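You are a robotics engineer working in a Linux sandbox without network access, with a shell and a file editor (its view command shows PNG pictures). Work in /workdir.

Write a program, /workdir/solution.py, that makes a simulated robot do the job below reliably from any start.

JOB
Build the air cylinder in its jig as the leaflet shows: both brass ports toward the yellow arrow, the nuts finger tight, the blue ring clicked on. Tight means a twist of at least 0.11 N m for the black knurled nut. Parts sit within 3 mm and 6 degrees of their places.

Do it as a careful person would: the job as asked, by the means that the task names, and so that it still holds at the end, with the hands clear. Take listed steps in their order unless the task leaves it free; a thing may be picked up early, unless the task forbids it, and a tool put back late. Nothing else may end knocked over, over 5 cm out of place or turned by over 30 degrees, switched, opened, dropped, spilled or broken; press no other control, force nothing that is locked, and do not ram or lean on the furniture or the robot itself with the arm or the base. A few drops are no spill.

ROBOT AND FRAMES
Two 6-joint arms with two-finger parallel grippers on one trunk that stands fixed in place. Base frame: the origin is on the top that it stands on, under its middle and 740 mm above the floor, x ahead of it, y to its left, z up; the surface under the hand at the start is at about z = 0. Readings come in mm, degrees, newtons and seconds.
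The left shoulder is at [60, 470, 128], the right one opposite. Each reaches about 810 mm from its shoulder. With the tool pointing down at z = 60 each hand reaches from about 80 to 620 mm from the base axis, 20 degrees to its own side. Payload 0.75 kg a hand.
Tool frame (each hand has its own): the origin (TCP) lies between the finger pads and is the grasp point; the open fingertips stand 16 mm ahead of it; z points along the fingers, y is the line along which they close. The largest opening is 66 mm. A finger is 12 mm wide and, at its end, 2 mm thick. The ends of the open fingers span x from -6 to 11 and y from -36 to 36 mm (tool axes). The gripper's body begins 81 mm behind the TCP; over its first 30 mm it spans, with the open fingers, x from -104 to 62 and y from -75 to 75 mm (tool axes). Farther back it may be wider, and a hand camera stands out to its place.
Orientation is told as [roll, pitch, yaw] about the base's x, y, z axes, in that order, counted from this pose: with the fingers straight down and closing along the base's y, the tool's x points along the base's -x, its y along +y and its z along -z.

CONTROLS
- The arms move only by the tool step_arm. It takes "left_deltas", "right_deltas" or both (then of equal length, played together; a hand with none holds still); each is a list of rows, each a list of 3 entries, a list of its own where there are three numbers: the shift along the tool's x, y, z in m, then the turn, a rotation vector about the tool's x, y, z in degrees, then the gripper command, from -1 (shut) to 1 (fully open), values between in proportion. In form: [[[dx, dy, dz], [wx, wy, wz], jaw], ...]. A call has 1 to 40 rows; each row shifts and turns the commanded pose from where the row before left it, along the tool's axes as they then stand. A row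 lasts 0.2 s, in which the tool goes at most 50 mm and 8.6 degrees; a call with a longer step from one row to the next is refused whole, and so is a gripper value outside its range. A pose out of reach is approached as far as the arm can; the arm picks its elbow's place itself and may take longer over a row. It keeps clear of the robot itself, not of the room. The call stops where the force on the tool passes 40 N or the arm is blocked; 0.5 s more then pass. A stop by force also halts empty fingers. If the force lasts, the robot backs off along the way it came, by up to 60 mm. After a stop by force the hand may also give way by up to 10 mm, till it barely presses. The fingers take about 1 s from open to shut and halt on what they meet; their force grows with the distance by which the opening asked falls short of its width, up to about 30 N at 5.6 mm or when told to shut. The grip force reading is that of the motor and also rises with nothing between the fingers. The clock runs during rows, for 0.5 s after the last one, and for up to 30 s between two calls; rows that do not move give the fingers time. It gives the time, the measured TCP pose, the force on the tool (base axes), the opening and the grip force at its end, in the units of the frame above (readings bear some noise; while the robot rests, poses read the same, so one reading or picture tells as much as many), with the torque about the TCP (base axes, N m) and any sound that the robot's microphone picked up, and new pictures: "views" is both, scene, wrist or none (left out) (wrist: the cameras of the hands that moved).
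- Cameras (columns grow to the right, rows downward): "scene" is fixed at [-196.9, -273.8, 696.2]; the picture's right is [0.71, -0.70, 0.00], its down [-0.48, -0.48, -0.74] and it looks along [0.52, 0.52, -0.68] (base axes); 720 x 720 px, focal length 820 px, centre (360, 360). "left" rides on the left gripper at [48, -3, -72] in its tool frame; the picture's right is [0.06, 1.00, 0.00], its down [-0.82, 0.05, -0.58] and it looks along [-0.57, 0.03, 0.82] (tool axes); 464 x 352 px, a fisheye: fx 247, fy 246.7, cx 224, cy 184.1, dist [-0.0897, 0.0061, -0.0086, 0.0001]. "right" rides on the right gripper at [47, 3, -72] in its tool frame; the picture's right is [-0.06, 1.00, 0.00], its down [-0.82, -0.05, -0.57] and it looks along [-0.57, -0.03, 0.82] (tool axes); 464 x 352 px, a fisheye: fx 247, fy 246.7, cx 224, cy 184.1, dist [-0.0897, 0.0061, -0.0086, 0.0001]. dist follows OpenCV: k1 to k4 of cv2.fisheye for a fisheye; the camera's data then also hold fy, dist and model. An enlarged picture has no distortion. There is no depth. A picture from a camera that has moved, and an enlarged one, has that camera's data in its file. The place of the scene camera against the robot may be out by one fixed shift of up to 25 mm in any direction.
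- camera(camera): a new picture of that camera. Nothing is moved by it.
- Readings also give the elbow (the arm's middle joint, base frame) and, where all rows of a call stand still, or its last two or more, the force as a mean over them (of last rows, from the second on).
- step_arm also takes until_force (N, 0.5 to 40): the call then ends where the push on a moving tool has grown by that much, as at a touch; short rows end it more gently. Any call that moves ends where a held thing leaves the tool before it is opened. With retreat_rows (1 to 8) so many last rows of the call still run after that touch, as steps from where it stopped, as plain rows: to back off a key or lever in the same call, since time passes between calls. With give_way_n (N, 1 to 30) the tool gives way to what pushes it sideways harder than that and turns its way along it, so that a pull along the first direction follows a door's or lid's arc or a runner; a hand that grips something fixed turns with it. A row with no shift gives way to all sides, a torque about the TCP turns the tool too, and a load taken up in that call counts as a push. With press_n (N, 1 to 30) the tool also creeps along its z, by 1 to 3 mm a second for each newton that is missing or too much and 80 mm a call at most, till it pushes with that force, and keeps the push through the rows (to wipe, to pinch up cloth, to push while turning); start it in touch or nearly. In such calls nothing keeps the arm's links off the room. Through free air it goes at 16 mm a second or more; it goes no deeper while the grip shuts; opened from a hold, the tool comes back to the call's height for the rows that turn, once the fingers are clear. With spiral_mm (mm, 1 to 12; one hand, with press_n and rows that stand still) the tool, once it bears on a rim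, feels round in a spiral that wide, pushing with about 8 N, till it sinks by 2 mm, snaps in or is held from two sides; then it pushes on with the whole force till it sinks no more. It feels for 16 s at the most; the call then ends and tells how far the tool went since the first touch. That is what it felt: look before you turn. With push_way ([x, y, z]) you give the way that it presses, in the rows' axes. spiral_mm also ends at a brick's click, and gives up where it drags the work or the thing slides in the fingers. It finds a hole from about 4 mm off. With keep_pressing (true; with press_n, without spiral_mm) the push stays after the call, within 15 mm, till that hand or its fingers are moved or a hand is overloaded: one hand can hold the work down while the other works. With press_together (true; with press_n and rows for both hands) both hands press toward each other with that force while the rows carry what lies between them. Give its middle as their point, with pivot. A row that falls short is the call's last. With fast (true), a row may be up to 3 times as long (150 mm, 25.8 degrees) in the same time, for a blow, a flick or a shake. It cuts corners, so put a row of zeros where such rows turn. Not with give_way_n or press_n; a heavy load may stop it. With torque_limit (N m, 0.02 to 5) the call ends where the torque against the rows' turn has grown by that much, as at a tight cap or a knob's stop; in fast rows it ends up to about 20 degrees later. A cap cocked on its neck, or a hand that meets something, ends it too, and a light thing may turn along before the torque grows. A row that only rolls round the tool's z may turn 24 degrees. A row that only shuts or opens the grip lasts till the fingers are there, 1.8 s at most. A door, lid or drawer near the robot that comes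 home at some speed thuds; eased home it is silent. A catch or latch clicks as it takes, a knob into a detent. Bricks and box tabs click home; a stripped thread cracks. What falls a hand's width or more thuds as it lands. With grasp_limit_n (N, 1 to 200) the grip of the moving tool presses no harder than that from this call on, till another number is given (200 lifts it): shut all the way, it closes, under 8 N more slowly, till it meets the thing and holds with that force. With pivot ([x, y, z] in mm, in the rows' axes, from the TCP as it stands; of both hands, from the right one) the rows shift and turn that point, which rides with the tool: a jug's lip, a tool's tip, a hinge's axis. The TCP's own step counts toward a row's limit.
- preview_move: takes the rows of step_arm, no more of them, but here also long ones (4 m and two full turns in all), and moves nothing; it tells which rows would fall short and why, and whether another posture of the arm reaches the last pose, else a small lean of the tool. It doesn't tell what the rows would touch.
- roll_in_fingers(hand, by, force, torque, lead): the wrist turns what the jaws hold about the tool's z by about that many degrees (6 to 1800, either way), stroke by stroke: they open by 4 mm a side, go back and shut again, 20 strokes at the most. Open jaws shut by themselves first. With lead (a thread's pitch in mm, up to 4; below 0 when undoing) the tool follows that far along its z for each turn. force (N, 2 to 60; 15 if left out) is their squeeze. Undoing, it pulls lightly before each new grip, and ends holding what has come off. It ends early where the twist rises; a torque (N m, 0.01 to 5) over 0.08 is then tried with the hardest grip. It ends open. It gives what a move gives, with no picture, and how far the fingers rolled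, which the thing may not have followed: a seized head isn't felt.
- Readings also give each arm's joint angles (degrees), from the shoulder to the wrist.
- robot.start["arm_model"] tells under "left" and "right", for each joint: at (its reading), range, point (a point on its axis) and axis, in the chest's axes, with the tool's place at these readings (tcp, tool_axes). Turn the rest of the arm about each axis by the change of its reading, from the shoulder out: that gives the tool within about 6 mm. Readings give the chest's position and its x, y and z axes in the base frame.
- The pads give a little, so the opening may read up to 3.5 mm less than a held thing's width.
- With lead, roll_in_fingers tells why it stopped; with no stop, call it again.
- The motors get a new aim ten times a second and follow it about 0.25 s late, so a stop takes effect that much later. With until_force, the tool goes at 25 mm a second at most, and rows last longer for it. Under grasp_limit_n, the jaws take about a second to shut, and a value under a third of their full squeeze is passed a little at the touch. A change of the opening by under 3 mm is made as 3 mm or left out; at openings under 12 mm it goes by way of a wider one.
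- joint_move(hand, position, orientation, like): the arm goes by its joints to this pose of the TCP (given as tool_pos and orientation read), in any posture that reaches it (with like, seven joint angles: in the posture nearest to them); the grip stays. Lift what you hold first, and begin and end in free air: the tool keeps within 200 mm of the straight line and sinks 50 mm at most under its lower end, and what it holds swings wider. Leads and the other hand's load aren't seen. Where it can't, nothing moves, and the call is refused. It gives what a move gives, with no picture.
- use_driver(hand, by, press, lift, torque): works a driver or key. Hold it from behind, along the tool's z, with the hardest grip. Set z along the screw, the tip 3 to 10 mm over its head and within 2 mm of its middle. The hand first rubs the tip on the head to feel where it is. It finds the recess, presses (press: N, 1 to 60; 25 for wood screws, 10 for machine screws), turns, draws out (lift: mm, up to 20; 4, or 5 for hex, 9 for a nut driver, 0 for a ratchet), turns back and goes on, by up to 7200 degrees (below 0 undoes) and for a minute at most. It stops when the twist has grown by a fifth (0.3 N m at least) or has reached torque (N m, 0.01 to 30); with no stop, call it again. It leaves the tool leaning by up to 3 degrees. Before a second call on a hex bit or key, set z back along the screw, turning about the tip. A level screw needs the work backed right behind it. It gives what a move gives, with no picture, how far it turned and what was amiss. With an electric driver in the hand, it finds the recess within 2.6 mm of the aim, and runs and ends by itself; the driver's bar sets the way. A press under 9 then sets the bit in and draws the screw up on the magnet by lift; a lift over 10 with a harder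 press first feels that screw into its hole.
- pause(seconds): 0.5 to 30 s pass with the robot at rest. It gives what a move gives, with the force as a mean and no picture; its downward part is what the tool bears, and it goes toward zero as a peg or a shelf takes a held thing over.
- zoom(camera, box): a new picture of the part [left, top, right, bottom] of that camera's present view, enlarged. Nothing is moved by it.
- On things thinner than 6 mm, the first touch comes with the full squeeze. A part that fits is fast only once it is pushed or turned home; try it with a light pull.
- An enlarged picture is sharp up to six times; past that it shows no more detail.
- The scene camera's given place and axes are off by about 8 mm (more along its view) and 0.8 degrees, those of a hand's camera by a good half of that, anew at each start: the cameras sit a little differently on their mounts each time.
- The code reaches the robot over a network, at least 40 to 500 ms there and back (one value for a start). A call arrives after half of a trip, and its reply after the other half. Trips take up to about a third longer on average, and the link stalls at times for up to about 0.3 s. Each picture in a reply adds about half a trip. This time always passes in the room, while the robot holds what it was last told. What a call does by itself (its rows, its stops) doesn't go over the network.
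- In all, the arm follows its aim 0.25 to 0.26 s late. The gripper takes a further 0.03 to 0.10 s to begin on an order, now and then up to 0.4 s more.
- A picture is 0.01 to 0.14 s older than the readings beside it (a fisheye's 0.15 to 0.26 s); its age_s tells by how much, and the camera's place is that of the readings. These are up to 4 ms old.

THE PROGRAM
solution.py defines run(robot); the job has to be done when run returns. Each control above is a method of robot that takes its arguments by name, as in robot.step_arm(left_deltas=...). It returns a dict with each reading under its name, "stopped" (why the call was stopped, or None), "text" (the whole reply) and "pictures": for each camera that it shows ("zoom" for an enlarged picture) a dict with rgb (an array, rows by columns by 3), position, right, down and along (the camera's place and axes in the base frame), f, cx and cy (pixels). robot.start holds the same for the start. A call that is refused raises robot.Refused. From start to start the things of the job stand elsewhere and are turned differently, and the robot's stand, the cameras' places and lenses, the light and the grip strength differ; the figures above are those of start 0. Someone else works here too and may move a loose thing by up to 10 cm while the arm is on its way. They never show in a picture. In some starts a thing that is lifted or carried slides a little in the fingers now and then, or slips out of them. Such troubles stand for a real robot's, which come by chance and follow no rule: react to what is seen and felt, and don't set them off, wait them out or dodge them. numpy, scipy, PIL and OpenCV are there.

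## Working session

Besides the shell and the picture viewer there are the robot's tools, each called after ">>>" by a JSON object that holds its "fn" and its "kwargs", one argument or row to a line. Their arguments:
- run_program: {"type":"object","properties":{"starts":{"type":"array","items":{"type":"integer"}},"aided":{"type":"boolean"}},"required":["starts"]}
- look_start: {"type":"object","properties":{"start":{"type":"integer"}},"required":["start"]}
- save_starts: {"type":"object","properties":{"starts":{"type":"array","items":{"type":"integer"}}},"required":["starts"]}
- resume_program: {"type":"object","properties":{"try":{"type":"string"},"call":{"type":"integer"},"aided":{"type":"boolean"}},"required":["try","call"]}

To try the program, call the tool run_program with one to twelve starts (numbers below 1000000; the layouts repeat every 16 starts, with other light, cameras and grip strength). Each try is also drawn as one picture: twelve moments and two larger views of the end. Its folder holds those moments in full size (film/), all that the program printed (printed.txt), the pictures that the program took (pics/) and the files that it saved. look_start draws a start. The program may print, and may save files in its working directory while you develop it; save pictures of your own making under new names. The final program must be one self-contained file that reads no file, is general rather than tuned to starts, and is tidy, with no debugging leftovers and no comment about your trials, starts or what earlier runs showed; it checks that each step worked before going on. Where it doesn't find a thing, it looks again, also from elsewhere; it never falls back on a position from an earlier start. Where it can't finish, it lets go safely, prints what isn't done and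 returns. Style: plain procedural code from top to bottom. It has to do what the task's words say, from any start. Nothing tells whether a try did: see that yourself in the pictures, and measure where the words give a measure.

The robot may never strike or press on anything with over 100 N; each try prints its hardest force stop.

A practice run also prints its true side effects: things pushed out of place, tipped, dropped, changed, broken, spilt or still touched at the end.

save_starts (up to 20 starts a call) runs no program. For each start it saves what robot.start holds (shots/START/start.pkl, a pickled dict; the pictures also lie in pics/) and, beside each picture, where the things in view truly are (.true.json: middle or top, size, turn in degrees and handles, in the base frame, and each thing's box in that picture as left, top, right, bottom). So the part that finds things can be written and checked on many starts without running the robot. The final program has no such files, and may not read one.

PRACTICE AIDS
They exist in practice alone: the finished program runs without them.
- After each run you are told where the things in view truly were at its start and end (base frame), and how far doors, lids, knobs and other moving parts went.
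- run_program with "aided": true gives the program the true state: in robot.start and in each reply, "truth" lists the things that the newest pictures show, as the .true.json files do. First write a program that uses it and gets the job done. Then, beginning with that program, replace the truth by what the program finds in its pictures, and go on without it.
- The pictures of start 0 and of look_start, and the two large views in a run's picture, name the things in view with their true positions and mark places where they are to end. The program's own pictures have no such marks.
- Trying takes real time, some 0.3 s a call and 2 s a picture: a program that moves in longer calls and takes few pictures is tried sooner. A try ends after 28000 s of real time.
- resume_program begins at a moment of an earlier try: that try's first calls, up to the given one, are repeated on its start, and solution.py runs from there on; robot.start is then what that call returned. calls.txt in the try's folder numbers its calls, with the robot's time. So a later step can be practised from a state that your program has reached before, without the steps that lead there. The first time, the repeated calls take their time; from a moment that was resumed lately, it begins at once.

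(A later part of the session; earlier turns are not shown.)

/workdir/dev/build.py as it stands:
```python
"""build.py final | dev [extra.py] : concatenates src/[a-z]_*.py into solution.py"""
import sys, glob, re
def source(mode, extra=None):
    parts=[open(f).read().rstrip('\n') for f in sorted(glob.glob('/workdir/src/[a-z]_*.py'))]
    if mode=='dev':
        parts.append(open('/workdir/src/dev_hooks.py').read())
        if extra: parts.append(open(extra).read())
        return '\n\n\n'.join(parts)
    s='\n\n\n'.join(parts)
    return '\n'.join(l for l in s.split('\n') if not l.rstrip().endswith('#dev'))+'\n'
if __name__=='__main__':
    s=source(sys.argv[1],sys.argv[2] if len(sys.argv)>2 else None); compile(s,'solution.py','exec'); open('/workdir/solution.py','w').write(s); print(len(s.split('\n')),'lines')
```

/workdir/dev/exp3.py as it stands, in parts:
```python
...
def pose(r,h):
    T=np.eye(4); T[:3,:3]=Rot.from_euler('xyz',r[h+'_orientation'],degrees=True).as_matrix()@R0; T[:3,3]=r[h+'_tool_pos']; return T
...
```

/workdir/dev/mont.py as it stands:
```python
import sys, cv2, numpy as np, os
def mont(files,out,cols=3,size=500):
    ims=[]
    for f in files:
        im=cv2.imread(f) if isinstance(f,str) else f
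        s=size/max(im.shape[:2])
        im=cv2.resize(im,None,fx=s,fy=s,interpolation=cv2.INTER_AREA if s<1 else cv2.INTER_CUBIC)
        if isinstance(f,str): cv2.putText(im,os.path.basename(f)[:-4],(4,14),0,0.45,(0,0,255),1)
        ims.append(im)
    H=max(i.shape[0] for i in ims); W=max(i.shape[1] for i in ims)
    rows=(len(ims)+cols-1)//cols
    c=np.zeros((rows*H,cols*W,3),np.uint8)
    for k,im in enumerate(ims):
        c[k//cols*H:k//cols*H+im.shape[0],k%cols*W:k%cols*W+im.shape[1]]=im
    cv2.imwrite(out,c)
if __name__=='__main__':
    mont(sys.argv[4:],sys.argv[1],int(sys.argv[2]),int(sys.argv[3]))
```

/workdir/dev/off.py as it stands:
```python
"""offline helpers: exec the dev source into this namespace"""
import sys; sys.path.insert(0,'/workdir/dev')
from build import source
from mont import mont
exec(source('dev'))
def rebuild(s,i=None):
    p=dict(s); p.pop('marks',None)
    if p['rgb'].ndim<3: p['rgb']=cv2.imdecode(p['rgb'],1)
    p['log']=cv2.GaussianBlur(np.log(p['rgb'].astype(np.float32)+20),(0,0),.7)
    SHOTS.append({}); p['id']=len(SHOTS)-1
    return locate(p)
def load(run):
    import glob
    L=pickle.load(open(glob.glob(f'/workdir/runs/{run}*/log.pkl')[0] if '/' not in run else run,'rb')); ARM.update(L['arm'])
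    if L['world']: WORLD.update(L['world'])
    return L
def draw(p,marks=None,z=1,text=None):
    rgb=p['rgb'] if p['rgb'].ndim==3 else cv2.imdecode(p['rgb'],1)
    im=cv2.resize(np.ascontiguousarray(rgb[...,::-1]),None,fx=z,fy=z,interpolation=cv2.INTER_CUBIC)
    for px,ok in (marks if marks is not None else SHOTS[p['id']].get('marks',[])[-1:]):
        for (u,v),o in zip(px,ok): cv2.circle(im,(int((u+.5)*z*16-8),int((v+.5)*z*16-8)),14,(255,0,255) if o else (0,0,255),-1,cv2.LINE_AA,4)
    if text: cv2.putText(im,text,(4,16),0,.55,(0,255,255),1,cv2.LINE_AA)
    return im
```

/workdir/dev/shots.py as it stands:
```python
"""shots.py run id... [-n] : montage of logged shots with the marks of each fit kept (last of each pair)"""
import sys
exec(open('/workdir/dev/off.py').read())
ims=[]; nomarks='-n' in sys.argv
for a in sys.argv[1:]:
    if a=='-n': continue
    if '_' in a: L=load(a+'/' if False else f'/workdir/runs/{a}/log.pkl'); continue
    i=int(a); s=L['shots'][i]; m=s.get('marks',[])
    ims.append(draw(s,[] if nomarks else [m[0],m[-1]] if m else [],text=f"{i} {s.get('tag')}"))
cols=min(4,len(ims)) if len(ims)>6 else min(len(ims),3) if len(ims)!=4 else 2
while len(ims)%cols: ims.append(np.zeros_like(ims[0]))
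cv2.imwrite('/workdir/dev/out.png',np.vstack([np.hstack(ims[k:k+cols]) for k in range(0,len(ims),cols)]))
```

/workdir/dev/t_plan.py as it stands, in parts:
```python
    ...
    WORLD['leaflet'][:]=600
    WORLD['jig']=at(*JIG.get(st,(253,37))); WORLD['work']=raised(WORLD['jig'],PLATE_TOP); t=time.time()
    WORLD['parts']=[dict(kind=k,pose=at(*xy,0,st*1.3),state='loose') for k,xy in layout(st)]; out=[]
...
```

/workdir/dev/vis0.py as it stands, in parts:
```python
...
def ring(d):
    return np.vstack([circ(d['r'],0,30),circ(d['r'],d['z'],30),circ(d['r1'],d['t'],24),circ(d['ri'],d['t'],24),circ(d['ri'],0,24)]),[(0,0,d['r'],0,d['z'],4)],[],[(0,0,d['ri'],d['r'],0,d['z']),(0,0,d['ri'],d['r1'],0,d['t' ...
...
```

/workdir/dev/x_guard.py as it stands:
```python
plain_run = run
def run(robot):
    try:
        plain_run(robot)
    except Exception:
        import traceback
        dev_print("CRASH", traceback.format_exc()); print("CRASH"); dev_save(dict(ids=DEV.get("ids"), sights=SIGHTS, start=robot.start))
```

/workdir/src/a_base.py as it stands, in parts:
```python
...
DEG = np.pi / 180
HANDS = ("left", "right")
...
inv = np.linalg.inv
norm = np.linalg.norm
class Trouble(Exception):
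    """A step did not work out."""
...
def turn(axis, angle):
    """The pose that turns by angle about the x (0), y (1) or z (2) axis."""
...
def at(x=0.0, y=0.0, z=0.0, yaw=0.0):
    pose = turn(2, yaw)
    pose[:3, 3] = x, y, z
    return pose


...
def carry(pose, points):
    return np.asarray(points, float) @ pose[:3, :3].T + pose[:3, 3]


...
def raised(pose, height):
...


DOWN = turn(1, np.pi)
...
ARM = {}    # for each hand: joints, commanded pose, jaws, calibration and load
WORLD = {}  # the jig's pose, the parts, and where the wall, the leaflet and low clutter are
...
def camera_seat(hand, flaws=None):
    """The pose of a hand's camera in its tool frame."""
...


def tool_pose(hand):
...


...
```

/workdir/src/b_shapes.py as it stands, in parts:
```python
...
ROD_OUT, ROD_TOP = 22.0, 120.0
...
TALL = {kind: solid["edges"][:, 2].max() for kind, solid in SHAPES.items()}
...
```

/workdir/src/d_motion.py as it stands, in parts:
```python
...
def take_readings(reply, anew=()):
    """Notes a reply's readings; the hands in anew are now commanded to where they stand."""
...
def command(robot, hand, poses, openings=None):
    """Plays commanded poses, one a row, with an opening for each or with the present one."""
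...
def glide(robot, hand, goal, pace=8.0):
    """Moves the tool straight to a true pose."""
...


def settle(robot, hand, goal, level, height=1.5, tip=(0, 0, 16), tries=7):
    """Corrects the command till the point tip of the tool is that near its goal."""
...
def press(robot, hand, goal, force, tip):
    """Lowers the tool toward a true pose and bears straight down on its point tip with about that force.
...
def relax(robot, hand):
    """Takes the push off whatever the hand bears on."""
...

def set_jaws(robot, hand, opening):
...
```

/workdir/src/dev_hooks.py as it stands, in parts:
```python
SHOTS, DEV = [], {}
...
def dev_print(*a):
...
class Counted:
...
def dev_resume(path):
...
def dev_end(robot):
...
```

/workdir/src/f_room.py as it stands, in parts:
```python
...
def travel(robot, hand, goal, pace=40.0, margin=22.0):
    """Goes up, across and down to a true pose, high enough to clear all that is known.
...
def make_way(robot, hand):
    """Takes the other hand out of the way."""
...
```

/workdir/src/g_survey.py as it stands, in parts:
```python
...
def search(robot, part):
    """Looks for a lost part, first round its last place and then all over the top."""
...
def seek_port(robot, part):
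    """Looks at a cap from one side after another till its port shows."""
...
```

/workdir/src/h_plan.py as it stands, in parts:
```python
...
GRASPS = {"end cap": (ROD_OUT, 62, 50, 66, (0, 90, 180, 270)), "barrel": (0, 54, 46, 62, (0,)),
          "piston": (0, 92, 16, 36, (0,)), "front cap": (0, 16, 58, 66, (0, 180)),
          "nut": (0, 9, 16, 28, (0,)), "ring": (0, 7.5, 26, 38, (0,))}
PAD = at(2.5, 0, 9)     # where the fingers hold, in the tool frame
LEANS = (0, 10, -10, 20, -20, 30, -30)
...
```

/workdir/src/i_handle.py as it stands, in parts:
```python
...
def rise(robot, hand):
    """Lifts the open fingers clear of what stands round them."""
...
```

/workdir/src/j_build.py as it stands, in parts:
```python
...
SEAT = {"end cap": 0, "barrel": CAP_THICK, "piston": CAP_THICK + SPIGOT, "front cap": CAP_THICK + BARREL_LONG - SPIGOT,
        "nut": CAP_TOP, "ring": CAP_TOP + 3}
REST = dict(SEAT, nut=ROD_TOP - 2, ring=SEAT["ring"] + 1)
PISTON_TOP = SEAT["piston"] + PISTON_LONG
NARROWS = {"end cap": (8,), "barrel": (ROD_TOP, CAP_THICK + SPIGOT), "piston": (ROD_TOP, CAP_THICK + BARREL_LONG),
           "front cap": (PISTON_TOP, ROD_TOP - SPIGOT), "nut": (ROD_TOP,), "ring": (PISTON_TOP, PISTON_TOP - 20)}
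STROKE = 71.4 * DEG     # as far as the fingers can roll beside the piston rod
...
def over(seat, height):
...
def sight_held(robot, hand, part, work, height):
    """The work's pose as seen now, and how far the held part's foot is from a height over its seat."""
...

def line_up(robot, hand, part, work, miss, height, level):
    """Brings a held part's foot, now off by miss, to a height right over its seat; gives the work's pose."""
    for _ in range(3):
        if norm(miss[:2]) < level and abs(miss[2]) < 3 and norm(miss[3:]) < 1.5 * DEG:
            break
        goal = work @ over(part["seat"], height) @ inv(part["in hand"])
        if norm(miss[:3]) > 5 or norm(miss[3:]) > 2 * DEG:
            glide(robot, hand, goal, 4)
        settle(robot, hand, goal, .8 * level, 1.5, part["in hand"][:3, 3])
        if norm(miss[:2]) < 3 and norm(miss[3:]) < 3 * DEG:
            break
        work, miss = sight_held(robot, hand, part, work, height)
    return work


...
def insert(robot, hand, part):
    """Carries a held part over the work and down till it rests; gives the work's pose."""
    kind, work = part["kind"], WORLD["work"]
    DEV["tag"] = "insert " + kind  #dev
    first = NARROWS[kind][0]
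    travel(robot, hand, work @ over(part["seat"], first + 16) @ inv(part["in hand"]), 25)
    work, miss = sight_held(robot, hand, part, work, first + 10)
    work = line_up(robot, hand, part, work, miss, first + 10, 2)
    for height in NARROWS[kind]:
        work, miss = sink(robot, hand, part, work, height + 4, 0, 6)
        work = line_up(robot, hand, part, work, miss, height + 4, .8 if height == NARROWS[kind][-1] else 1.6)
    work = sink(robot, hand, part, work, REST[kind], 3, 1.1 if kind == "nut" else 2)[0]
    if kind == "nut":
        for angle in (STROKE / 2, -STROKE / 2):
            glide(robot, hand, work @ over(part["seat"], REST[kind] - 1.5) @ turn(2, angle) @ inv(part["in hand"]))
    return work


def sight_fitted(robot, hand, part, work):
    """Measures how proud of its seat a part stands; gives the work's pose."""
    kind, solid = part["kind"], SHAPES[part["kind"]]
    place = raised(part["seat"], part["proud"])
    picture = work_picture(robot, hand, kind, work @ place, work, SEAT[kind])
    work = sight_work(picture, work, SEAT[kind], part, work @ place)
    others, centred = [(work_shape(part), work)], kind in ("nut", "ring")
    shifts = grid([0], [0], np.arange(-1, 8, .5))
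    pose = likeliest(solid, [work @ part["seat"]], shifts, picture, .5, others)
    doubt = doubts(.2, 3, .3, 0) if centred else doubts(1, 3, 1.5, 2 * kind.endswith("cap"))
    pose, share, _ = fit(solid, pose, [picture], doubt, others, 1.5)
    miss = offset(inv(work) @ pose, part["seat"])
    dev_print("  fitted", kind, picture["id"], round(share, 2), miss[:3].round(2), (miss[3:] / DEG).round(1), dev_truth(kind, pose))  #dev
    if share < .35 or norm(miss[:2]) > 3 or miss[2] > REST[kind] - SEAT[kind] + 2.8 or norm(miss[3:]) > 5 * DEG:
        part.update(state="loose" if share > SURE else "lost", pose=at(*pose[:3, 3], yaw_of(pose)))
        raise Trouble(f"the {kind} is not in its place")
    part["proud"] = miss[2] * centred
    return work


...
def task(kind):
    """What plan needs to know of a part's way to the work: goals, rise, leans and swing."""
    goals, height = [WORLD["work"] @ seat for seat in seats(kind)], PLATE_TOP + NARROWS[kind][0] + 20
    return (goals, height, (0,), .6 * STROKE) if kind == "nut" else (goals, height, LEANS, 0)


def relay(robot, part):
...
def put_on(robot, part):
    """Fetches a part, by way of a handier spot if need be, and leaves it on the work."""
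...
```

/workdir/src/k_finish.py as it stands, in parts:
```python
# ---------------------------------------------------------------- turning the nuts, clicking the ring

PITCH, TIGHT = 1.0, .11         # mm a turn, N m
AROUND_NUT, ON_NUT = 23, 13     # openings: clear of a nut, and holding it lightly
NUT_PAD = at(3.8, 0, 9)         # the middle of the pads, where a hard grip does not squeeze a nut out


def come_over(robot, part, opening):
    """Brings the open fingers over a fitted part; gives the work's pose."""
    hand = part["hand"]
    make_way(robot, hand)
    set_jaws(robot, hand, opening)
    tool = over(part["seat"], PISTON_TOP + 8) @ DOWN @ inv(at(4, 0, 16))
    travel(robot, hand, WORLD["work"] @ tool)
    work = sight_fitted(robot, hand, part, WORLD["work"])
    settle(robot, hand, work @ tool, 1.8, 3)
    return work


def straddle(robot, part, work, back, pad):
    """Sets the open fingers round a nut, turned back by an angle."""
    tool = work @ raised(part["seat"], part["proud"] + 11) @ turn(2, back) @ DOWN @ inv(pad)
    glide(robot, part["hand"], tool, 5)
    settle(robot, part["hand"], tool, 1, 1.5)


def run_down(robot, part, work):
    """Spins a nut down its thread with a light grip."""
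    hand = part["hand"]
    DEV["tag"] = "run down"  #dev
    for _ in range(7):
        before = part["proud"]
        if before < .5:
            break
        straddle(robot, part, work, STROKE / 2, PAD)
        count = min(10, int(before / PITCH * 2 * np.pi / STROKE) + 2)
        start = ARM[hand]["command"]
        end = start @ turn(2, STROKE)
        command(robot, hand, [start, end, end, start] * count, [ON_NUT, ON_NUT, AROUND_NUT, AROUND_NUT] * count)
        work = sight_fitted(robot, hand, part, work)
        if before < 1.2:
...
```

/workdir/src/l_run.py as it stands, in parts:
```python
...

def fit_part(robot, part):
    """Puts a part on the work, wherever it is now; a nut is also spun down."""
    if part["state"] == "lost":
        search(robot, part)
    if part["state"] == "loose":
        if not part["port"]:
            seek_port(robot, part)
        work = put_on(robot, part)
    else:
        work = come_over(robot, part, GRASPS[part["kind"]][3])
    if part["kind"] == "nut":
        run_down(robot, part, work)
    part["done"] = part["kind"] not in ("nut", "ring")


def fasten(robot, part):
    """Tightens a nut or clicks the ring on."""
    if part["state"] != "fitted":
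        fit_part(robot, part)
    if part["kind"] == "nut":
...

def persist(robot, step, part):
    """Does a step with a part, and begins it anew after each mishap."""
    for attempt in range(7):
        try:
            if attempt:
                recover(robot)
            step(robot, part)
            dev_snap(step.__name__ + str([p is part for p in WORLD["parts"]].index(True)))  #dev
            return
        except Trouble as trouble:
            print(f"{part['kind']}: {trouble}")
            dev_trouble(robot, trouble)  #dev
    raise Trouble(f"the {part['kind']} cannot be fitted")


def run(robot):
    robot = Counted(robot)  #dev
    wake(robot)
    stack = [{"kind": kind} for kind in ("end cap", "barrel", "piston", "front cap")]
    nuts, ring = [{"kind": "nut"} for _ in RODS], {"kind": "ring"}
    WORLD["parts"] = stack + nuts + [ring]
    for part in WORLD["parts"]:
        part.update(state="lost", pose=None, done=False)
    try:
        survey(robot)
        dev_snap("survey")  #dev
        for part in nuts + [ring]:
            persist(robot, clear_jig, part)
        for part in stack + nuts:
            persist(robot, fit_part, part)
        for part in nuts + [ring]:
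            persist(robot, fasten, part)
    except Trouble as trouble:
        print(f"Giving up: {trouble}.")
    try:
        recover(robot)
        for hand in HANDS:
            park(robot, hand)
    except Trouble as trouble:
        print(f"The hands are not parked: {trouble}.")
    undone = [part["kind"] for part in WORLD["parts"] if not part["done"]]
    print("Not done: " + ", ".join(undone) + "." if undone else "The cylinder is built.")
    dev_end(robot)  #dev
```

```bash
cd /workdir; cp -r src /tmp/src_backup_1340; python3 - <<'EOF'
import re
p='src/j_build.py'; s=open(p).read()
a=s.index('def line_up('); b=s.index('def sight_fitted(')
new='''def placed(part, work, height):
    """The tool's pose at which a held part's foot is at a height right over its seat."""
    return work @ over(part["seat"], height) @ inv(part["in hand"])


def hover(robot, hand, part, work, height, level):
    """Brings a held part's foot to a height over its seat, to within level mm; gives the work's pose."""
    glide(robot, hand, placed(part, work, height), 6)
    for _ in range(3):
        work, miss = sight_held(robot, hand, part, work, height)
        if norm(miss[:2]) < level and abs(miss[2]) < 3 and norm(miss[3:]) < 1.5 * DEG:
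            break
        if norm(miss[:3]) > 5 or norm(miss[3:]) > 2 * DEG:
            glide(robot, hand, placed(part, work, height), 4)
        settle(robot, hand, placed(part, work, height), .8 * level, 1.5, part["in hand"][:3, 3])
        if norm(miss[:2]) < 3 and norm(miss[3:]) < 3 * DEG:
            break
    return work


def sink(robot, hand, part, work):
    """Feels a held part through its last narrow place and down till it rests; gives the work's pose."""
    kind = part["kind"]
    height, rest = NARROWS[kind][-1], REST[kind] + 1.5
    for force in (6, 6, 8, 10, 12):
        work = hover(robot, hand, part, work, height + 4, .8)
        foot = part["in hand"][:3, 3]
        reached = press(robot, hand, placed(part, work, max(height - 2, rest)), force, foot) - work[2, 3]
        if rest < reached < height - 3:
            press(robot, hand, placed(part, work, rest), force, foot)
        work, miss = sight_held(robot, hand, part, work, REST[kind])
        if miss[2] < 2.5:
            return work
        relax(robot, hand)
        height = REST[kind] + miss[2]
    raise Trouble(f"the {kind} is caught on its way down")


def touch_rod(robot, hand, nut, work):
    """Rests a held nut's face on its rod's tip, beside the hole.

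    The touch tells how far off the nut is along the camera's view, which a picture tells badly.
    Gives the work's pose and the height at which the nut's foot has stopped.
    """
    aside, foot = at(y=4.5), nut["in hand"][:3, 3]
    settle(robot, hand, placed(nut, work, ROD_TOP + 4) @ aside, 1.2, 2, foot)
    press(robot, hand, placed(nut, work, ROD_TOP + .5) @ aside, 5, foot)
    work, miss = sight_held(robot, hand, nut, work, ROD_TOP)
    tool = tool_pose(hand)
    held = tool @ nut["in hand"]
    view = held[:3, 3] - (tool @ camera_seat(hand))[:3, 3]
    nut["in hand"] = inv(tool) @ at(*(-np.clip(miss[2], -3, 3) * view / view[2])) @ held
    return work, carry(tool, nut["in hand"][:3, 3])[2]


def start_nut(robot, hand, nut, work):
    """Sets a held nut down till the rod's tip is in its hole, and starts its thread; gives the work's pose."""
    for _ in range(3):
        work = hover(robot, hand, nut, work, ROD_TOP + 4, 3)
        work, beside = touch_rod(robot, hand, nut, work)
        foot = nut["in hand"][:3, 3]
        for _ in range(3):
            glide(robot, hand, raised(tool_pose(hand), 4), 2)
            settle(robot, hand, placed(nut, work, ROD_TOP + 3.5), .6, 1.2, foot)
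            drop = beside - press(robot, hand, placed(nut, work, ROD_TOP + .5), 5, foot)
            dev_print("  nut drop", round(drop, 2))  #dev
            if 1.3 < drop < 4:
                seated = tool_pose(hand) @ nut["in hand"]
                for angle in (STROKE / 2, -STROKE / 2):
                    glide(robot, hand, raised(seated, -2) @ turn(2, angle) @ inv(nut["in hand"]))
                return work
        glide(robot, hand, raised(tool_pose(hand), 4), 2)
    raise Trouble("a nut does not find its rod")


def insert(robot, hand, part):
    """Carries a held part over the work and down till it rests; gives the work's pose."""
    kind, work = part["kind"], WORLD["work"]
    DEV["tag"] = "insert " + kind  #dev
    travel(robot, hand, placed(part, work, NARROWS[kind][0] + 16), 25)
    work = sight_held(robot, hand, part, work, NARROWS[kind][0] + 16)[0]
    for height in NARROWS[kind][:-1]:
        work = hover(robot, hand, part, work, height + 4, 1.6)
    return (start_nut if kind == "nut" else sink)(robot, hand, part, work)


'''
s=s[:a]+new+s[b:]
s=s.replace('''    return (goals, height, (0,), .6 * STROKE) if kind == "nut" else (goals, height, LEANS, 0)
''','''    if kind == "nut":
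        return goals, height, (0,), .6 * STROKE
    return goals, height, [lean for lean in LEANS if lean <= 0 or kind in ("end cap", "piston")], 0
''')
s=s.replace('''    """What plan needs to know of a part's way to the work: goals, rise, leans and swing."""
''','''    """What plan needs to know of a part's way to the work: goals, rise, leans and swing.

    A wide part must not lean so that it hides the work from the camera.
    """
''')
s=s.replace('''if share < .35 or norm(miss[:2]) > 3''','''if share < (.55 if kind == "nut" else .35) or norm(miss[:2]) > 3''')
s=s.replace('''    part["proud"] = miss[2] * centred''','''    part["proud"] = np.clip(miss[2], 0, REST[kind] - SEAT[kind])''')
open(p,'w').write(s)

open('src/k_finish.py','w').write('''# ---------------------------------------------------------------- turning the nuts, clicking the ring

TIGHT, SEATED = .11, .045       # N m: the twist that is asked for, and one that only a seated nut gives
AROUND_NUT, ON_NUT = 23, 13     # openings: clear of a nut, and holding it lightly
NUT_PAD = at(3.8, 0, 9)         # the middle of the pads, where a hard grip does not squeeze a nut out
TIPS = at(4.6, 0, 16)           # the middle between the fingertips


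def come_over(robot, part, opening):
    """Brings the open fingers over a fitted part; gives the work's pose."""
    hand = part["hand"]
    make_way(robot, hand)
    set_jaws(robot, hand, opening)
    tool = over(part["seat"], PISTON_TOP + 8) @ DOWN @ inv(TIPS)
    travel(robot, hand, WORLD["work"] @ tool)
    work = sight_fitted(robot, hand, part, WORLD["work"])
    settle(robot, hand, work @ tool, 1.8, 3)
    return work


def straddle(robot, nut, work, back, pad):
    """Sets the open fingers round a nut, turned back by an angle."""
    tool = work @ raised(nut["seat"], nut["proud"] + 11) @ turn(2, back) @ DOWN @ inv(pad)
    glide(robot, nut["hand"], tool, 5)
    settle(robot, nut["hand"], tool, 1, 1.5)


def spin(robot, nut, work, strokes):
    """Spins a nut down its thread with a light grip; gives the work's pose."""
    hand = nut["hand"]
    straddle(robot, nut, work, STROKE / 2, PAD)
    start = ARM[hand]["command"]
    end = start @ turn(2, STROKE)
    command(robot, hand, [start, end, end, start] * strokes, [ON_NUT, ON_NUT, AROUND_NUT, AROUND_NUT] * strokes)
    return sight_fitted(robot, hand, nut, work)


def hard_stroke(robot, nut, work, opening):
    """Rolls the fingers on in small steps; gives the twists that the wrist reads."""
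    hand, twists = nut["hand"], []
    straddle(robot, nut, work, 24 * DEG, NUT_PAD)
    set_jaws(robot, hand, opening)
    if not opening and not 12 < ARM[hand]["gap"] < 18:
        raise Trouble("the fingers did not close on a nut")
    for _ in range(6):
        command(robot, hand, [ARM[hand]["command"] @ NUT_PAD @ turn(2, 8 * DEG) @ inv(NUT_PAD)])
        twists.append(ARM[hand]["torque"])
    dev_print("   stroke", opening, twists, "gap", ARM[hand]["gap"], "grip", DEV["reply"][hand + "_grasp_force"])  #dev
    set_jaws(robot, hand, AROUND_NUT)
    return twists


def tighten(robot, nut, work):
    """Spins a nut down and turns it with the hardest grip till three strokes have met the twist asked for."""
    DEV["tag"] = "tighten"  #dev
    for _ in range(4):
        work = spin(robot, nut, work, 10)
    friction, met = np.mean(hard_stroke(robot, nut, work, AROUND_NUT)[1:]), 0
    for _ in range(14):
        twist = np.mean(sorted(hard_stroke(robot, nut, work, 0))[-3:]) - friction
        work = sight_fitted(robot, nut["hand"], nut, work)
        met += twist >= TIGHT
        dev_print("  twist", round(twist, 3))  #dev
        if met == 3:
            break
        if twist < SEATED:
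            work = spin(robot, nut, work, 5)
    if nut["proud"] > 3.5 and not met:
        nut["state"] = "loose"
        raise Trouble("a nut does not take its thread")
    nut.update(pose=WORLD["work"] @ nut["seat"], done=met > 0)
    rise(robot, nut["hand"])


def click_on(robot, ring):
    """Presses the ring with the fingertips till it has snapped down, or till even a firm push sinks it no more."""
    hand, tips = ring["hand"], TIPS[:3, 3]
    DEV["tag"] = "click"  #dev
    work = come_over(robot, ring, 32)
    for force in (19, 23, 27):
        touch = raised(ring["seat"], TALL["ring"]) @ DOWN @ inv(TIPS)
        glide(robot, hand, raised(work @ touch, 5), 5)
        work = sight_fitted(robot, hand, ring, work)
        settle(robot, hand, raised(work @ touch, 4), .8, 1.5)
        set_jaws(robot, hand, 19)
        before, _, after = (press(robot, hand, work @ touch, push, tips) for push in (7, force, 7))
        dev_print("  ring", round(before - work[2, 3], 2), round(after - work[2, 3], 2))  #dev
        glide(robot, hand, raised(work @ touch, 4), 4)
        set_jaws(robot, hand, 32)
        work = sight_fitted(robot, hand, ring, work)
        if .5 < before - after < 2.5:
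            break
    ring["done"] = abs(after - (work @ ring["seat"])[2, 3] - TALL["ring"]) < 4.5
    rise(robot, hand)
''')

p='src/l_run.py'; s=open(p).read()
a=s.index('def fit_part('); b=s.index('def persist(')
s=s[:a]+'''def fit_part(robot, part):
    """Puts a part on the work, wherever it is now, and fastens it if it is a nut or the ring."""
    if part["state"] == "lost":
        search(robot, part)
    if part["state"] == "loose":
        if not part["port"]:
            seek_port(robot, part)
        work = put_on(robot, part)
    else:
        work = come_over(robot, part, GRASPS[part["kind"]][3])
    if part["kind"] == "nut":
        tighten(robot, part, work)
    elif part["kind"] == "ring":
        click_on(robot, part)
    else:
        part["done"] = True


'''+s[b:]
s=s.replace('''        for part in stack + nuts:
            persist(robot, fit_part, part)
        for part in nuts + [ring]:
            persist(robot, fasten, part)
''','''        for part in WORLD["parts"]:
            persist(robot, fit_part, part)
''')
open(p,'w').write(s)

p='dev/t_plan.py'; s=open(p).read()
s=s.replace("WORLD['work']=raised","WORLD['wall']=WORLD['jig'][1,3]+570; WORLD['work']=raised")
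s=re.sub(r'        task = \(.*\n','        tk = task(kind)\n',s).replace('*task)','*tk)')
open(p,'w').write(s)
EOF
export OMP_NUM_THREADS=1; python3 dev/build.py dev dev/x_guard.py; (timeout 570 python3 dev/t_plan.py 0 1 2 3 4 5 6 7 > /tmp/p1.txt 2>&1 & timeout 570 python3 dev/t_plan.py 8 9 10 11 12 13 14 15 > /tmp/p2.txt 2>&1; wait); cat /tmp/p1.txt /tmp/p2.txt
```

```text
1896 lines
0 5s e:l0 b:l0 p:l10 f:r20 n:l0 n:r0 n:l0 n:l0 r:l0
1 6s e:l0 b:l0 p:r10 f:r0 n:l0 n:l0 n:l0 n:l0>[380   0]r0 r:r0
2 3s e:l0 b:l0 p:l0 f:l0 n:l0 n:l0 n:l0 n:l0 r:l20
3 4s e:r10 b:l0 p:l0 f:l0 n:r0 n:l0(r5) n:l0 n:l0 r:l0
4 4s e:l0 b:l0 p:l0 f:r0 n:l0 n:l0 n:l0 n:l0 r:l0
5 4s e:l0 b:l10 p:l10 f:r20 n:l0 n:l0 n:l0 n:l0 r:r10
6 4s e:l0 b:r10 p:l0 f:l10 n:l0 n:l0 n:l0 n:l0 r:l0
7 8s e:r0 b:l0 p:l0 f:r20 n:r0 n:l0 n:l20>[380  30]l0 n:l0 r:l10
8 4s e:l0 b:l0 p:l0 f:l30 n:l0 n:l0 n:l0 n:l0 r:r10
9 5s e:l0 b:r10 p:l0 f:l10 n:l0 n:l0 n:l0 n:l0 r:l20(r2)
10 5s e:l0 b:l0 p:l0 f:r0 n:l0 n:l0 n:l0 n:l0 r:r20
11 3s e:r0 b:r10 p:l0 f:l10 n:l0 n:r0 n:l0 n:l0 r:l0
12 4s e:l0 b:l10 p:l0 f:l0 n:l0 n:r0 n:l0 n:l0 r:r10
13 5s e:r0 b:r10 p:l0 f:r30>[410  30]l0 n:l0 n:r0 n:l0 n:l0 r:l0
14 4s e:l0 b:l0 p:l0 f:r0 n:l0 n:l0 n:l0 n:l0 r:l0
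15 4s e:l0 b:r10 p:l0 f:r20 n:l0 n:l0 n:l0 n:l0 r:l0
```

```bash
cd /workdir; grep SNAP runs/023_start11/log.txt; cat > dev/x_res.py <<'EOF'
def run(robot):
    robot = Counted(robot)
    dev_resume("/workdir/runs/023_start11/snap_fit_part3.pkl"); WORLD["wall"] = WORLD["jig"][1, 3] + 570
    for h in HANDS: ARM[h]["bias"] = np.zeros(6)
    take_readings(robot.start)
    try:
        for k in (4, 8): persist(robot, fit_part, WORLD["parts"][k])
    except Exception:
        import traceback
        dev_print("CRASH", traceback.format_exc()); print("CRASH")
    dev_end(robot)
EOF
python3 - <<'EOF'
exec(open('/workdir/dev/off.py').read())
a,w,s,c=pickle.load(open('/workdir/runs/023_start11/snap_fit_part3.pkl','rb'))
print(c,[(p['kind'],p['state'],p['pose'][:2,3].round()) for p in w['parts']])
EOF
python3 dev/build.py dev dev/x_res.py
```

```text
[128] SNAP survey call 64
[128] SNAP clear_jig4 call 64
[128] SNAP clear_jig5 call 64
[128] SNAP clear_jig6 call 64
[128] SNAP clear_jig7 call 64
[128] SNAP clear_jig8 call 64
[217] SNAP fit_part0 call 89
[284] SNAP fit_part1 call 116
[364] SNAP fit_part2 call 146
[444] SNAP fit_part3 call 176
176 [('end cap', 'fitted', array([260.,  34.])), ('barrel', 'fitted', array([260.,  34.])), ('piston', 'fitted', array([260.,  34.])), ('front cap', 'fitted', array([260.,  34.])), ('nut', 'loose', array([149., 105.])), ('nut', 'loose', array([162.,  41.])), ('nut', 'loose', array([268., 157.])), ('nut', 'loose', array([369., 133.])), ('ring', 'loose', array([405.,  87.]))]
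1900 lines
```

>>> {"fn": "resume_program", "kwargs": {
  "try": "023_start11",
  "call": 176,
  "aided": true
}}

```text
start 11: the program ran to its end; ended at 815 s after 136 calls; force stops 0; side effects: none; picture: runs/027_start11/film.png
truly, at the start (base frame, mm): tie-rod end cap middle [390.0, -46.0, 60.0], turned -67.0 degrees; cylinder barrel middle [293.0, -156.0, 32.0], turned -13.0 degrees; piston middle [223.0, 388.0, 62.0], turned -66.0 degrees; front cap middle [176.0, -132.0, 16.0], turned 76.0 degrees; black knurled nut middle [261.0, 159.0, 8.0], turned 28.0 degrees; black knurled nut middle [155.0, 42.0, 8.0], turned -130.0 degrees; black knurled nut middle [142.0, 106.0, 8.0], turned -159.0 degrees; black knurled nut middle [361.0, 134.0, 8.0], turned 113.0 degrees; blue wiper ring middle [396.0, 89.0, 5.0], turned 130.0 degrees; brass knurled nut middle [278.0, -285.0, 14.0], turned 90.0 degrees; brass knurled nut middle [318.0, -285.0, 14.0], turned 90.0 degrees; brass knurled nut middle [238.0, -285.0, 14.0], turned 90.0 degrees; nut block middle [278.0, -285.0, 5.0], turned -90.0 degrees; leaflet middle [591.0, 68.0, 133.0], turned -92.0 degrees; nut block middle [253.0, 280.0, 5.0], turned -90.0 degrees; studded hub middle [257.0, -383.0, 25.0], turned -76.0 degrees
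truly, at the end (base frame, mm): tie-rod end cap middle [252.0, 35.0, 70.0], turned -92.0 degrees; cylinder barrel middle [253.0, 34.0, 66.0], turned 17.0 degrees; piston middle [253.0, 35.0, 101.0], turned -82.0 degrees; front cap middle [251.0, 35.0, 110.0], turned -92.0 degrees; black knurled nut middle [261.0, 159.0, 8.0], turned 28.0 degrees; black knurled nut middle [155.0, 42.0, 8.0], turned -130.0 degrees; black knurled nut middle [232.0, 58.0, 130.0], turned 174.0 degrees; black knurled nut middle [361.0, 134.0, 8.0], turned 113.0 degrees; blue wiper ring middle [252.0, 35.0, 131.0], turned 80.0 degrees; studded hub middle [257.0, -383.0, 25.0], turned -76.0 degrees; brass knurled nut middle [238.0, -285.0, 14.0], turned 90.0 degrees; brass knurled nut middle [278.0, -285.0, 14.0], turned 90.0 degrees; brass knurled nut middle [318.0, -285.0, 14.0], turned 90.0 degrees; bushed flex ring middle [368.0, -395.0, 7.0], turned -65.0 degrees; nut block middle [278.0, -285.0, 5.0], turned -90.0 degrees; nut block middle [253.0, 280.0, 5.0], turned -90.0 degrees
```

```bash
cd /workdir; cut -c1-150 runs/027_start11/log.txt | grep -v "in hand\|   work"; cat runs/027_start11/printed.txt
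```

```text
[445] plan nut left lean 0 yaw -45
[445]    travel right [ 260. -400.  240.] top 220.0 room 30.2 routes 2
[453]    travel left [150. 103.  51.] top 139.0 room 34.0 routes 2
[459]    sight nut 0 0.9 [0.2 1.7 0.1] [0. 0. 0.]
[462]    settle left 1 [ 0.99 -1.15  2.35] 0.37
[465]    sight nut 1 0.95 [ 0.1 -0.6 -0.4] [-0.  0. -0.]
[473]    settle left 3 [ 1.15 -0.03  0.04] 0.22
[477]    travel left [240.  54. 164.] top 206.0 room 26.7 routes 12
[486]   held nut 136.0 [-2.81 -3.09 -1.98] [ 2.2  2.1 -0.2] Fz 0.2
[489]   held nut 124.0 [-2.26 -0.83 -1.42] [ 0.4  0.6 -0.3] Fz -0.4
[495]    settle left 2 [-0.61 -0.32  1.68] 0.18
[498]    press 5 F [-0.4, 2.3, 4.5] [ 0.23  1.18 -2.36]
[498]   held nut 120.0 [ 3.26  4.12 -1.93] [0.1 0.6 0.5] Fz 4.5
[511]    settle left 4 [-0.07 -0.41 -1.42] 0.19
[514]    press 5 F [0.7, 1.1, 6.6] [-0.83 -0.13 -2.38]
[514]   nut drop 1.88
[524]   fitted nut 5 0.87 [-0.27 -0.09  5.32] [ 0.  -0.1  0. ] (231, 57, 136, 165, 0)
[532]    settle left 1 [-0.45 -0.45 -0.35] 0.19
[558]   fitted nut 6 0.88 [0.02 0.26 3.54] [-0.1 -0.   0. ] (231, 58, 134, -30, 0)
[562]    settle left 0 [0.51 0.46 1.41] 0.16
[588]   fitted nut 7 0.84 [0.11 0.31 2.66] [-0.1  0.  -0. ] (232, 58, 133, 148, 0)
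[591]    settle left 0 [ 0.68 -0.59  0.83] 0.4
[618]   fitted nut 8 0.86 [0.08 0.32 1.06] [-0.1 -0.  -0. ] (232, 58, 131, -49, 0)
[621]    settle left 0 [ 0.13 -0.97  0.6 ] 0.27
[647]   fitted nut 9 0.84 [ 0.05  0.26 -0.11] [-0.1  0.   0. ] (232, 58, 130, -150, 0)
[653]    settle left 1 [-0.36 -0.9   1.22] 0.33
[660]    stroke 23 [0.06, 0.04, 0.05, 0.05, 0.05, 0.07] gap 22.9 grip 0.1
[665]    settle left 0 [-0.57  0.16  0.85] 0.04
[673]    stroke 0 [0.14, 0.15, 0.16, 0.17, 0.2, 0.23] gap 15.1 grip 22.1
[674]   fitted nut 10 0.66 [ 0.19  0.12 -1.14] [-0.   0.1 -0. ] (232, 58, 130, -169, 0)
[674]   twist 0.148
[679]    settle left 0 [ 0.68  0.25 -1.1 ] 0.13
[686]    stroke 0 [0.2, 0.19, 0.12, 0.1, 0.17, 0.16] gap 14.8 grip 21.8
[688]   fitted nut 11 0.66 [ 0.25  0.19 -1.29] [-0.1  0.1  0. ] (232, 58, 130, -179, 0)
[688]   twist 0.135
[695]    settle left 1 [ 0.13  0.66 -0.92] 0.32
[702]    stroke 0 [0.17, 0.23, 0.14, 0.14, 0.13, 0.16] gap 14.8 grip 22.0
[703]   fitted nut 12 0.64 [ 0.19  0.1  -1.32] [-0.1  0.1  0. ] (232, 58, 130, 174, 0)
[703]   twist 0.135
[708] SNAP fit_part4 call 266
[708] plan ring left lean 0 yaw -90
[710]    travel left [406.  86.  46.] top 201.0 room 23.9 routes 11
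[717]    sight ring 13 0.96 [-1.4  0.6  2.6] [ 0. -0.  0.]
[722]    settle left 2 [ 0.06  0.34 -1.7 ] 0.02
[725]    sight ring 14 0.99 [ 0.   0.3 -0. ] [ 0. -0.  0.]
[730]    settle left 2 [-0.04 -0.02  0.31] 0.06
[735]    travel left [260.  31. 196.] top 205.0 room 25.9 routes 12
[743]   held ring 168.0 [-2.51 -3.25 -8.37] [-0.8  0.1  1.3] Fz 0.1
[747]   held ring 156.0 [-1.96 -0.14 -4.03] [0.5 0.1 0.2] Fz -0.9
[755]    settle left 3 [ 0.27 -1.14  0.53] 0.38
[758]   held ring 136.0 [ 1.05 -0.95  2.25] [ 0.  -0.2  0.3] Fz -0.3
[764]    settle left 2 [ 0.53 -0.12 -1.53] 0.12
[767]    press 6 F [-0.3, -0.1, 0.5] [-0.24  0.99 -5.95]
[770]    press 6 F [-0.3, 1.4, 7.8] [-0.04  0.44  0.41]
[770]   held ring 116.0 [-0.32  0.61  2.23] [ 0.1  0.3 -0.1] Fz 7.8
[777]   fitted ring 19 0.89 [-0.34 -0.    1.63] [-0.1 -0.1 -0. ] (252, 35, 132, 80, 2)
[780]    travel left [260.  29. 186.] top 201.0 room 23.9 routes 2
[783]   fitted ring 20 0.87 [-0.34 -0.01  1.54] [-0.1 -0.1  0. ] (252, 35, 132, 80, 2)
[786]    settle left 1 [ 1.17 -0.43  1.25] 0.4
[790]   fitted ring 21 0.85 [-0.28  0.03  2.39] [-0.1 -0.1 -0. ] (252, 35, 132, 80, 2)
[796]    settle left 2 [0.53 0.75 0.9 ] 0.16
[800]    press 7 F [1.4, -0.6, 15.1] [0.55 0.04 1.55]
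[804]    press 19 F [0.6, 3.4, 22.3] [1.16 0.76 0.51]
[806]    press 7 F [-0.4, 3.4, 11.3] [1.03 0.69 0.51]
[806]   ring 127.55 126.51
[810]   fitted ring 22 0.66 [-0.27 -0.04  0.32] [-0.  -0.1 -0. ] (252, 35, 131, 80, 2)
[815] SNAP fit_part8 call 311
[815] END ['nut', 'nut', 'nut'] cpu 16
[815]    TRUTH [('cap', 252, 35, 70, -92, 0), ('barrel', 253, 34, 66, 17, 0), ('piston', 253, 35, 101, -82, 1), ('cap', 251, 35, 110, -92, 2), ('nut',
```

```bash
cd /workdir; grep TRUTH runs/023_start8/log.txt | tail -2; grep TRUTH runs/027_start11/log.txt; grep TRUTH runs/023_start1/log.txt | tail -1;  grep -E "stroke|fitted nut" runs/023_start8/log.txt | sed -n '62,200p' | cut -c1-130
```

```text
[2819]    TRUTH [('cap', 252, 35, 70, -90, 0), ('barrel', 254, 35, 66, 135, 0), ('piston', 254, 35, 101, -141, 0), ('cap', 253, 36, 109, -90, 0), ('nut', 276, 57, 130, 156, 0), ('nut', 231, 13, 130, 161, 0), ('nut', 275, 13, 130, -54, 0), ('nut', 232, 57, 130, -98, 0), ('ring', 254, 36, 130, 67, 0)]
[2971]    TRUTH [('cap', 252, 35, 70, -90, 0), ('barrel', 254, 35, 66, 135, 0), ('piston', 254, 35, 101, -141, 0), ('cap', 253, 36, 109, -90, 0), ('nut', 276, 57, 130, 156, 0), ('nut', 232, 13, 130, 161, 0), ('nut', 276, 13, 130, -54, 0), ('nut', 232, 57, 130, -98, 0), ('ring', 254, 36, 130, 67, 0)]
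[815]    TRUTH [('cap', 252, 35, 70, -92, 0), ('barrel', 253, 34, 66, 17, 0), ('piston', 253, 35, 101, -82, 1), ('cap', 251, 35, 110, -92, 2), ('nut', 261, 159, 8, 28, 0), ('nut', 155, 42, 8, -130, 0), ('nut', 232, 58, 130, 174, 0), ('nut', 361, 134, 8, 113, 0), ('ring', 252, 35, 131, 80, 2)]
[1342]    TRUTH [('cap', 251, -15, 70, -89, 0), ('barrel', 253, -15, 66, -31, 0), ('piston', 253, -15, 101, -32, 0), ('cap', 251, -15, 109, -89, 0), ('nut', 251, -40, 130, -54, 0), ('nut', 230, 7, 130, 87, 0), ('nut', 636, -438, 11, 83, 90), ('nut', 418, 123, 8, -177, 0), ('ring', 231, -195, 5, 137, 0)]
[1868]    stroke 0 [0.15, 0.14, 0.2, 0.18, 0.11, 0.16] gap 14.8 grip 33.2
[1886]   fitted nut 138 0.89 [-0.14  0.23 -0.85] [-0.1 -0.1 -0. ] (230, 14, 130, -12, 0)
[1914]    stroke 23 [0.01, 0.03, 0.06, 0.06, 0.06, 0.05] gap 23.2 grip 0.2
[1916]   fitted nut 139 0.94 [-0.02  0.21 -1.89] [-0.1 -0.1 -0. ] (230, 14, 130, -12, 0)
[1938]    stroke 0 [0.09, 0.08, 0.04, 0.05, 0.06, 0.08] gap 14.8 grip 32.8
[1940]   fitted nut 140 0.89 [-0.02  0.17 -2.11] [-0.1 -0.1  0. ] (230, 14, 130, -58, 0)
[1957]    stroke 0 [0.07, 0.02, 0.06, 0.1, 0.07, 0.04] gap 14.8 grip 33.3
[1959]   fitted nut 141 0.94 [-0.03  0.14 -2.21] [-0.1 -0.1 -0. ] (230, 14, 130, -105, 0)
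[1974]    stroke 0 [0.06, 0.04, 0.04, 0.06, 0.05, 0.08] gap 14.8 grip 33.2
[1975]   fitted nut 142 0.99 [-0.05  0.14 -2.42] [-0.1 -0.1  0. ] (230, 14, 130, -151, 0)
[2001]    stroke 0 [0.08, 0.09, 0.1, 0.16, 0.18, 0.17] gap 14.4 grip 33.2
[2002]   fitted nut 143 0.86 [-0.04  0.18 -2.47] [-0.1 -0.  -0. ] (230, 14, 130, 172, 0)
[2020]    stroke 0 [0.16, 0.18, 0.23, 0.23, 0.15, 0.13] gap 14.8 grip 32.5
[2021]   fitted nut 144 0.92 [-0.06  0.12 -2.35] [-0.1 -0.1  0. ] (230, 14, 130, 165, 0)
[2036]    stroke 0 [0.12, 0.15, 0.17, 0.24, 0.16, 0.14] gap 14.8 grip 33.2
[2038]   fitted nut 145 0.94 [-0.05  0.07 -2.51] [-0. -0.  0.] (230, 14, 130, 164, 0)
[2064]    stroke 0 [0.12, 0.16, 0.17, 0.19, 0.14, 0.16] gap 14.8 grip 33.3
[2083]   fitted nut 146 0.84 [-0.26  0.17  2.16] [-0.1 -0.1  0. ] (276, 56, 132, -104, 0)
[2108]    stroke 23 [0.07, 0.06, 0.09, 0.06, 0.06, 0.05] gap 22.4 grip 0.0
[2110]   fitted nut 147 0.81 [-0.11  0.04  2.88] [-0. -0. -0.] (276, 56, 132, -104, 0)
[2128]    stroke 0 [0.06, 0.08, 0.08, 0.1, 0.06, 0.13] gap 14.8 grip 32.9
[2130]   fitted nut 148 0.78 [-0.09  0.09  2.33] [-0. -0.  0.] (276, 56, 132, -151, 0)
[2147]    stroke 0 [0.09, 0.09, 0.05, 0.05, 0.09, 0.11] gap 14.8 grip 32.8
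[2149]   fitted nut 149 0.81 [-0.15  0.05  2.58] [-0. -0. -0.] (276, 56, 132, 164, 0)
[2169]    stroke 0 [0.07, 0.07, 0.04, 0.08, 0.08, 0.09] gap 14.8 grip 33.3
[2171]   fitted nut 150 0.73 [-0.11  0.1   2.78] [-0. -0.  0.] (276, 56, 132, 117, 0)
[2191]    stroke 0 [0.07, 0.06, 0.05, 0.09, 0.03, 0.07] gap 14.8 grip 33.3
[2193]   fitted nut 151 0.66 [-0.09  0.06  3.31] [0. 0. 0.] (276, 56, 132, 72, 0)
[2219]    stroke 0 [0.1, 0.09, 0.11, 0.08, 0.1, 0.06] gap 14.8 grip 33.0
[2220]   fitted nut 152 0.62 [-0.07  0.06  2.35] [-0. -0. -0.] (276, 56, 132, 25, 0)
[2244]    stroke 0 [0.05, 0.09, 0.07, 0.05, 0.1, 0.1] gap 14.8 grip 33.4
[2245]   fitted nut 153 0.64 [-0.08  0.05  3.15] [ 0. -0. -0.] (276, 56, 131, -22, 0)
[2261]    stroke 0 [0.1, 0.1, 0.08, 0.05, 0.09, 0.07] gap 14.8 grip 33.1
[2262]   fitted nut 154 0.69 [-0.15  0.09  2.04] [-0.  -0.1  0. ] (276, 56, 131, -69, 0)
[2277]    stroke 0 [0.09, 0.09, 0.09, 0.08, 0.04, 0.09] gap 14.8 grip 33.3
[2279]   fitted nut 155 0.68 [-0.08  0.04  2.65] [-0.  0.  0.] (276, 56, 131, -116, 0)
[2302]    stroke 0 [0.11, 0.08, 0.1, 0.04, 0.08, 0.06] gap 14.8 grip 32.8
[2303]   fitted nut 156 0.74 [-0.11  0.06  1.82] [-0. -0.  0.] (276, 56, 131, -164, 0)
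[2323]    stroke 0 [0.04, 0.12, 0.06, 0.06, 0.05, 0.08] gap 14.8 grip 33.1
[2325]   fitted nut 157 0.68 [-0.1   0.08  1.84] [-0. -0. -0.] (276, 56, 131, 148, 0)
[2348]    stroke 0 [0.06, 0.04, 0.06, 0.12, 0.08, 0.06] gap 14.8 grip 33.0
[2350]   fitted nut 158 0.65 [-0.06  0.09  1.44] [-0. -0. -0.] (276, 56, 131, 100, 0)
[2375]    stroke 0 [0.09, 0.07, 0.08, 0.07, 0.05, 0.08] gap 14.8 grip 33.3
[2377]   fitted nut 159 0.77 [-0.1   0.14  1.34] [-0.  -0.1  0. ] (276, 56, 131, 53, 0)
[2392]    stroke 0 [0.08, 0.09, 0.09, 0.12, 0.03, 0.12] gap 14.8 grip 33.1
[2394]   fitted nut 160 0.69 [-0.11  0.19  1.25] [-0.1 -0.1  0. ] (276, 56, 130, 7, 0)
[2411]    stroke 0 [0.11, 0.06, 0.06, 0.08, 0.08, 0.03] gap 14.4 grip 32.4
[2413]   fitted nut 161 0.68 [-0.08  0.15  1.16] [-0.  -0.1  0. ] (276, 56, 130, -40, 0)
[2443]    stroke 0 [0.06, 0.01, 0.08, 0.04, 0.05, 0.09] gap 14.4 grip 32.9
[2445]   fitted nut 162 0.62 [-0.01  0.07  0.98] [-0. -0.  0.] (276, 56, 130, -88, 0)
[2462]    stroke 0 [0.08, 0.09, 0.09, 0.09, 0.09, 0.07] gap 14.4 grip 33.1
[2480]   fitted nut 163 0.86 [-0.24  0.11 -0.01] [-0.1 -0.1  0. ] (276, 56, 130, -135, 0)
[2498]    stroke 23 [0.02, 0.07, 0.02, 0.01, 0.02, 0.0] gap 22.4 grip 0.0
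[2500]   fitted nut 164 0.89 [-0.08  0.11  0.25] [-0.1 -0.  -0. ] (276, 56, 130, -135, 0)
[2523]    stroke 0 [0.07, 0.09, 0.09, 0.06, 0.08, 0.13] gap 14.4 grip 33.3
[2525]   fitted nut 165 0.69 [-0.07  0.09  0.83] [-0.1 -0.1 -0. ] (276, 56, 130, 178, 0)
[2542]    stroke 0 [0.13, 0.16, 0.18, 0.25, 0.28, 0.17] gap 14.8 grip 32.8
[2544]   fitted nut 166 0.8 [-0.1   0.15  0.72] [-0.  -0.1  0. ] (276, 56, 130, 157, 0)
[2564]    stroke 0 [0.16, 0.18, 0.18, 0.17, 0.19, 0.2] gap 14.8 grip 32.7
[2566]   fitted nut 167 0.73 [-0.06  0.1   0.8 ] [-0.  -0.1  0. ] (276, 56, 130, 155, 0)
[2584]    stroke 0 [0.11, 0.15, 0.19, 0.14, 0.24, 0.21] gap 14.8 grip 32.8
```

```bash
cd /workdir; python3 dev/shots.py 027_start11 5 9 12 22 -n; ls runs/027_start11
```

```text
calls.txt
film
film.png
log.pkl
log.txt
pics
printed.txt
snap_fit_part4.pkl
snap_fit_part8.pkl
solution.py
```

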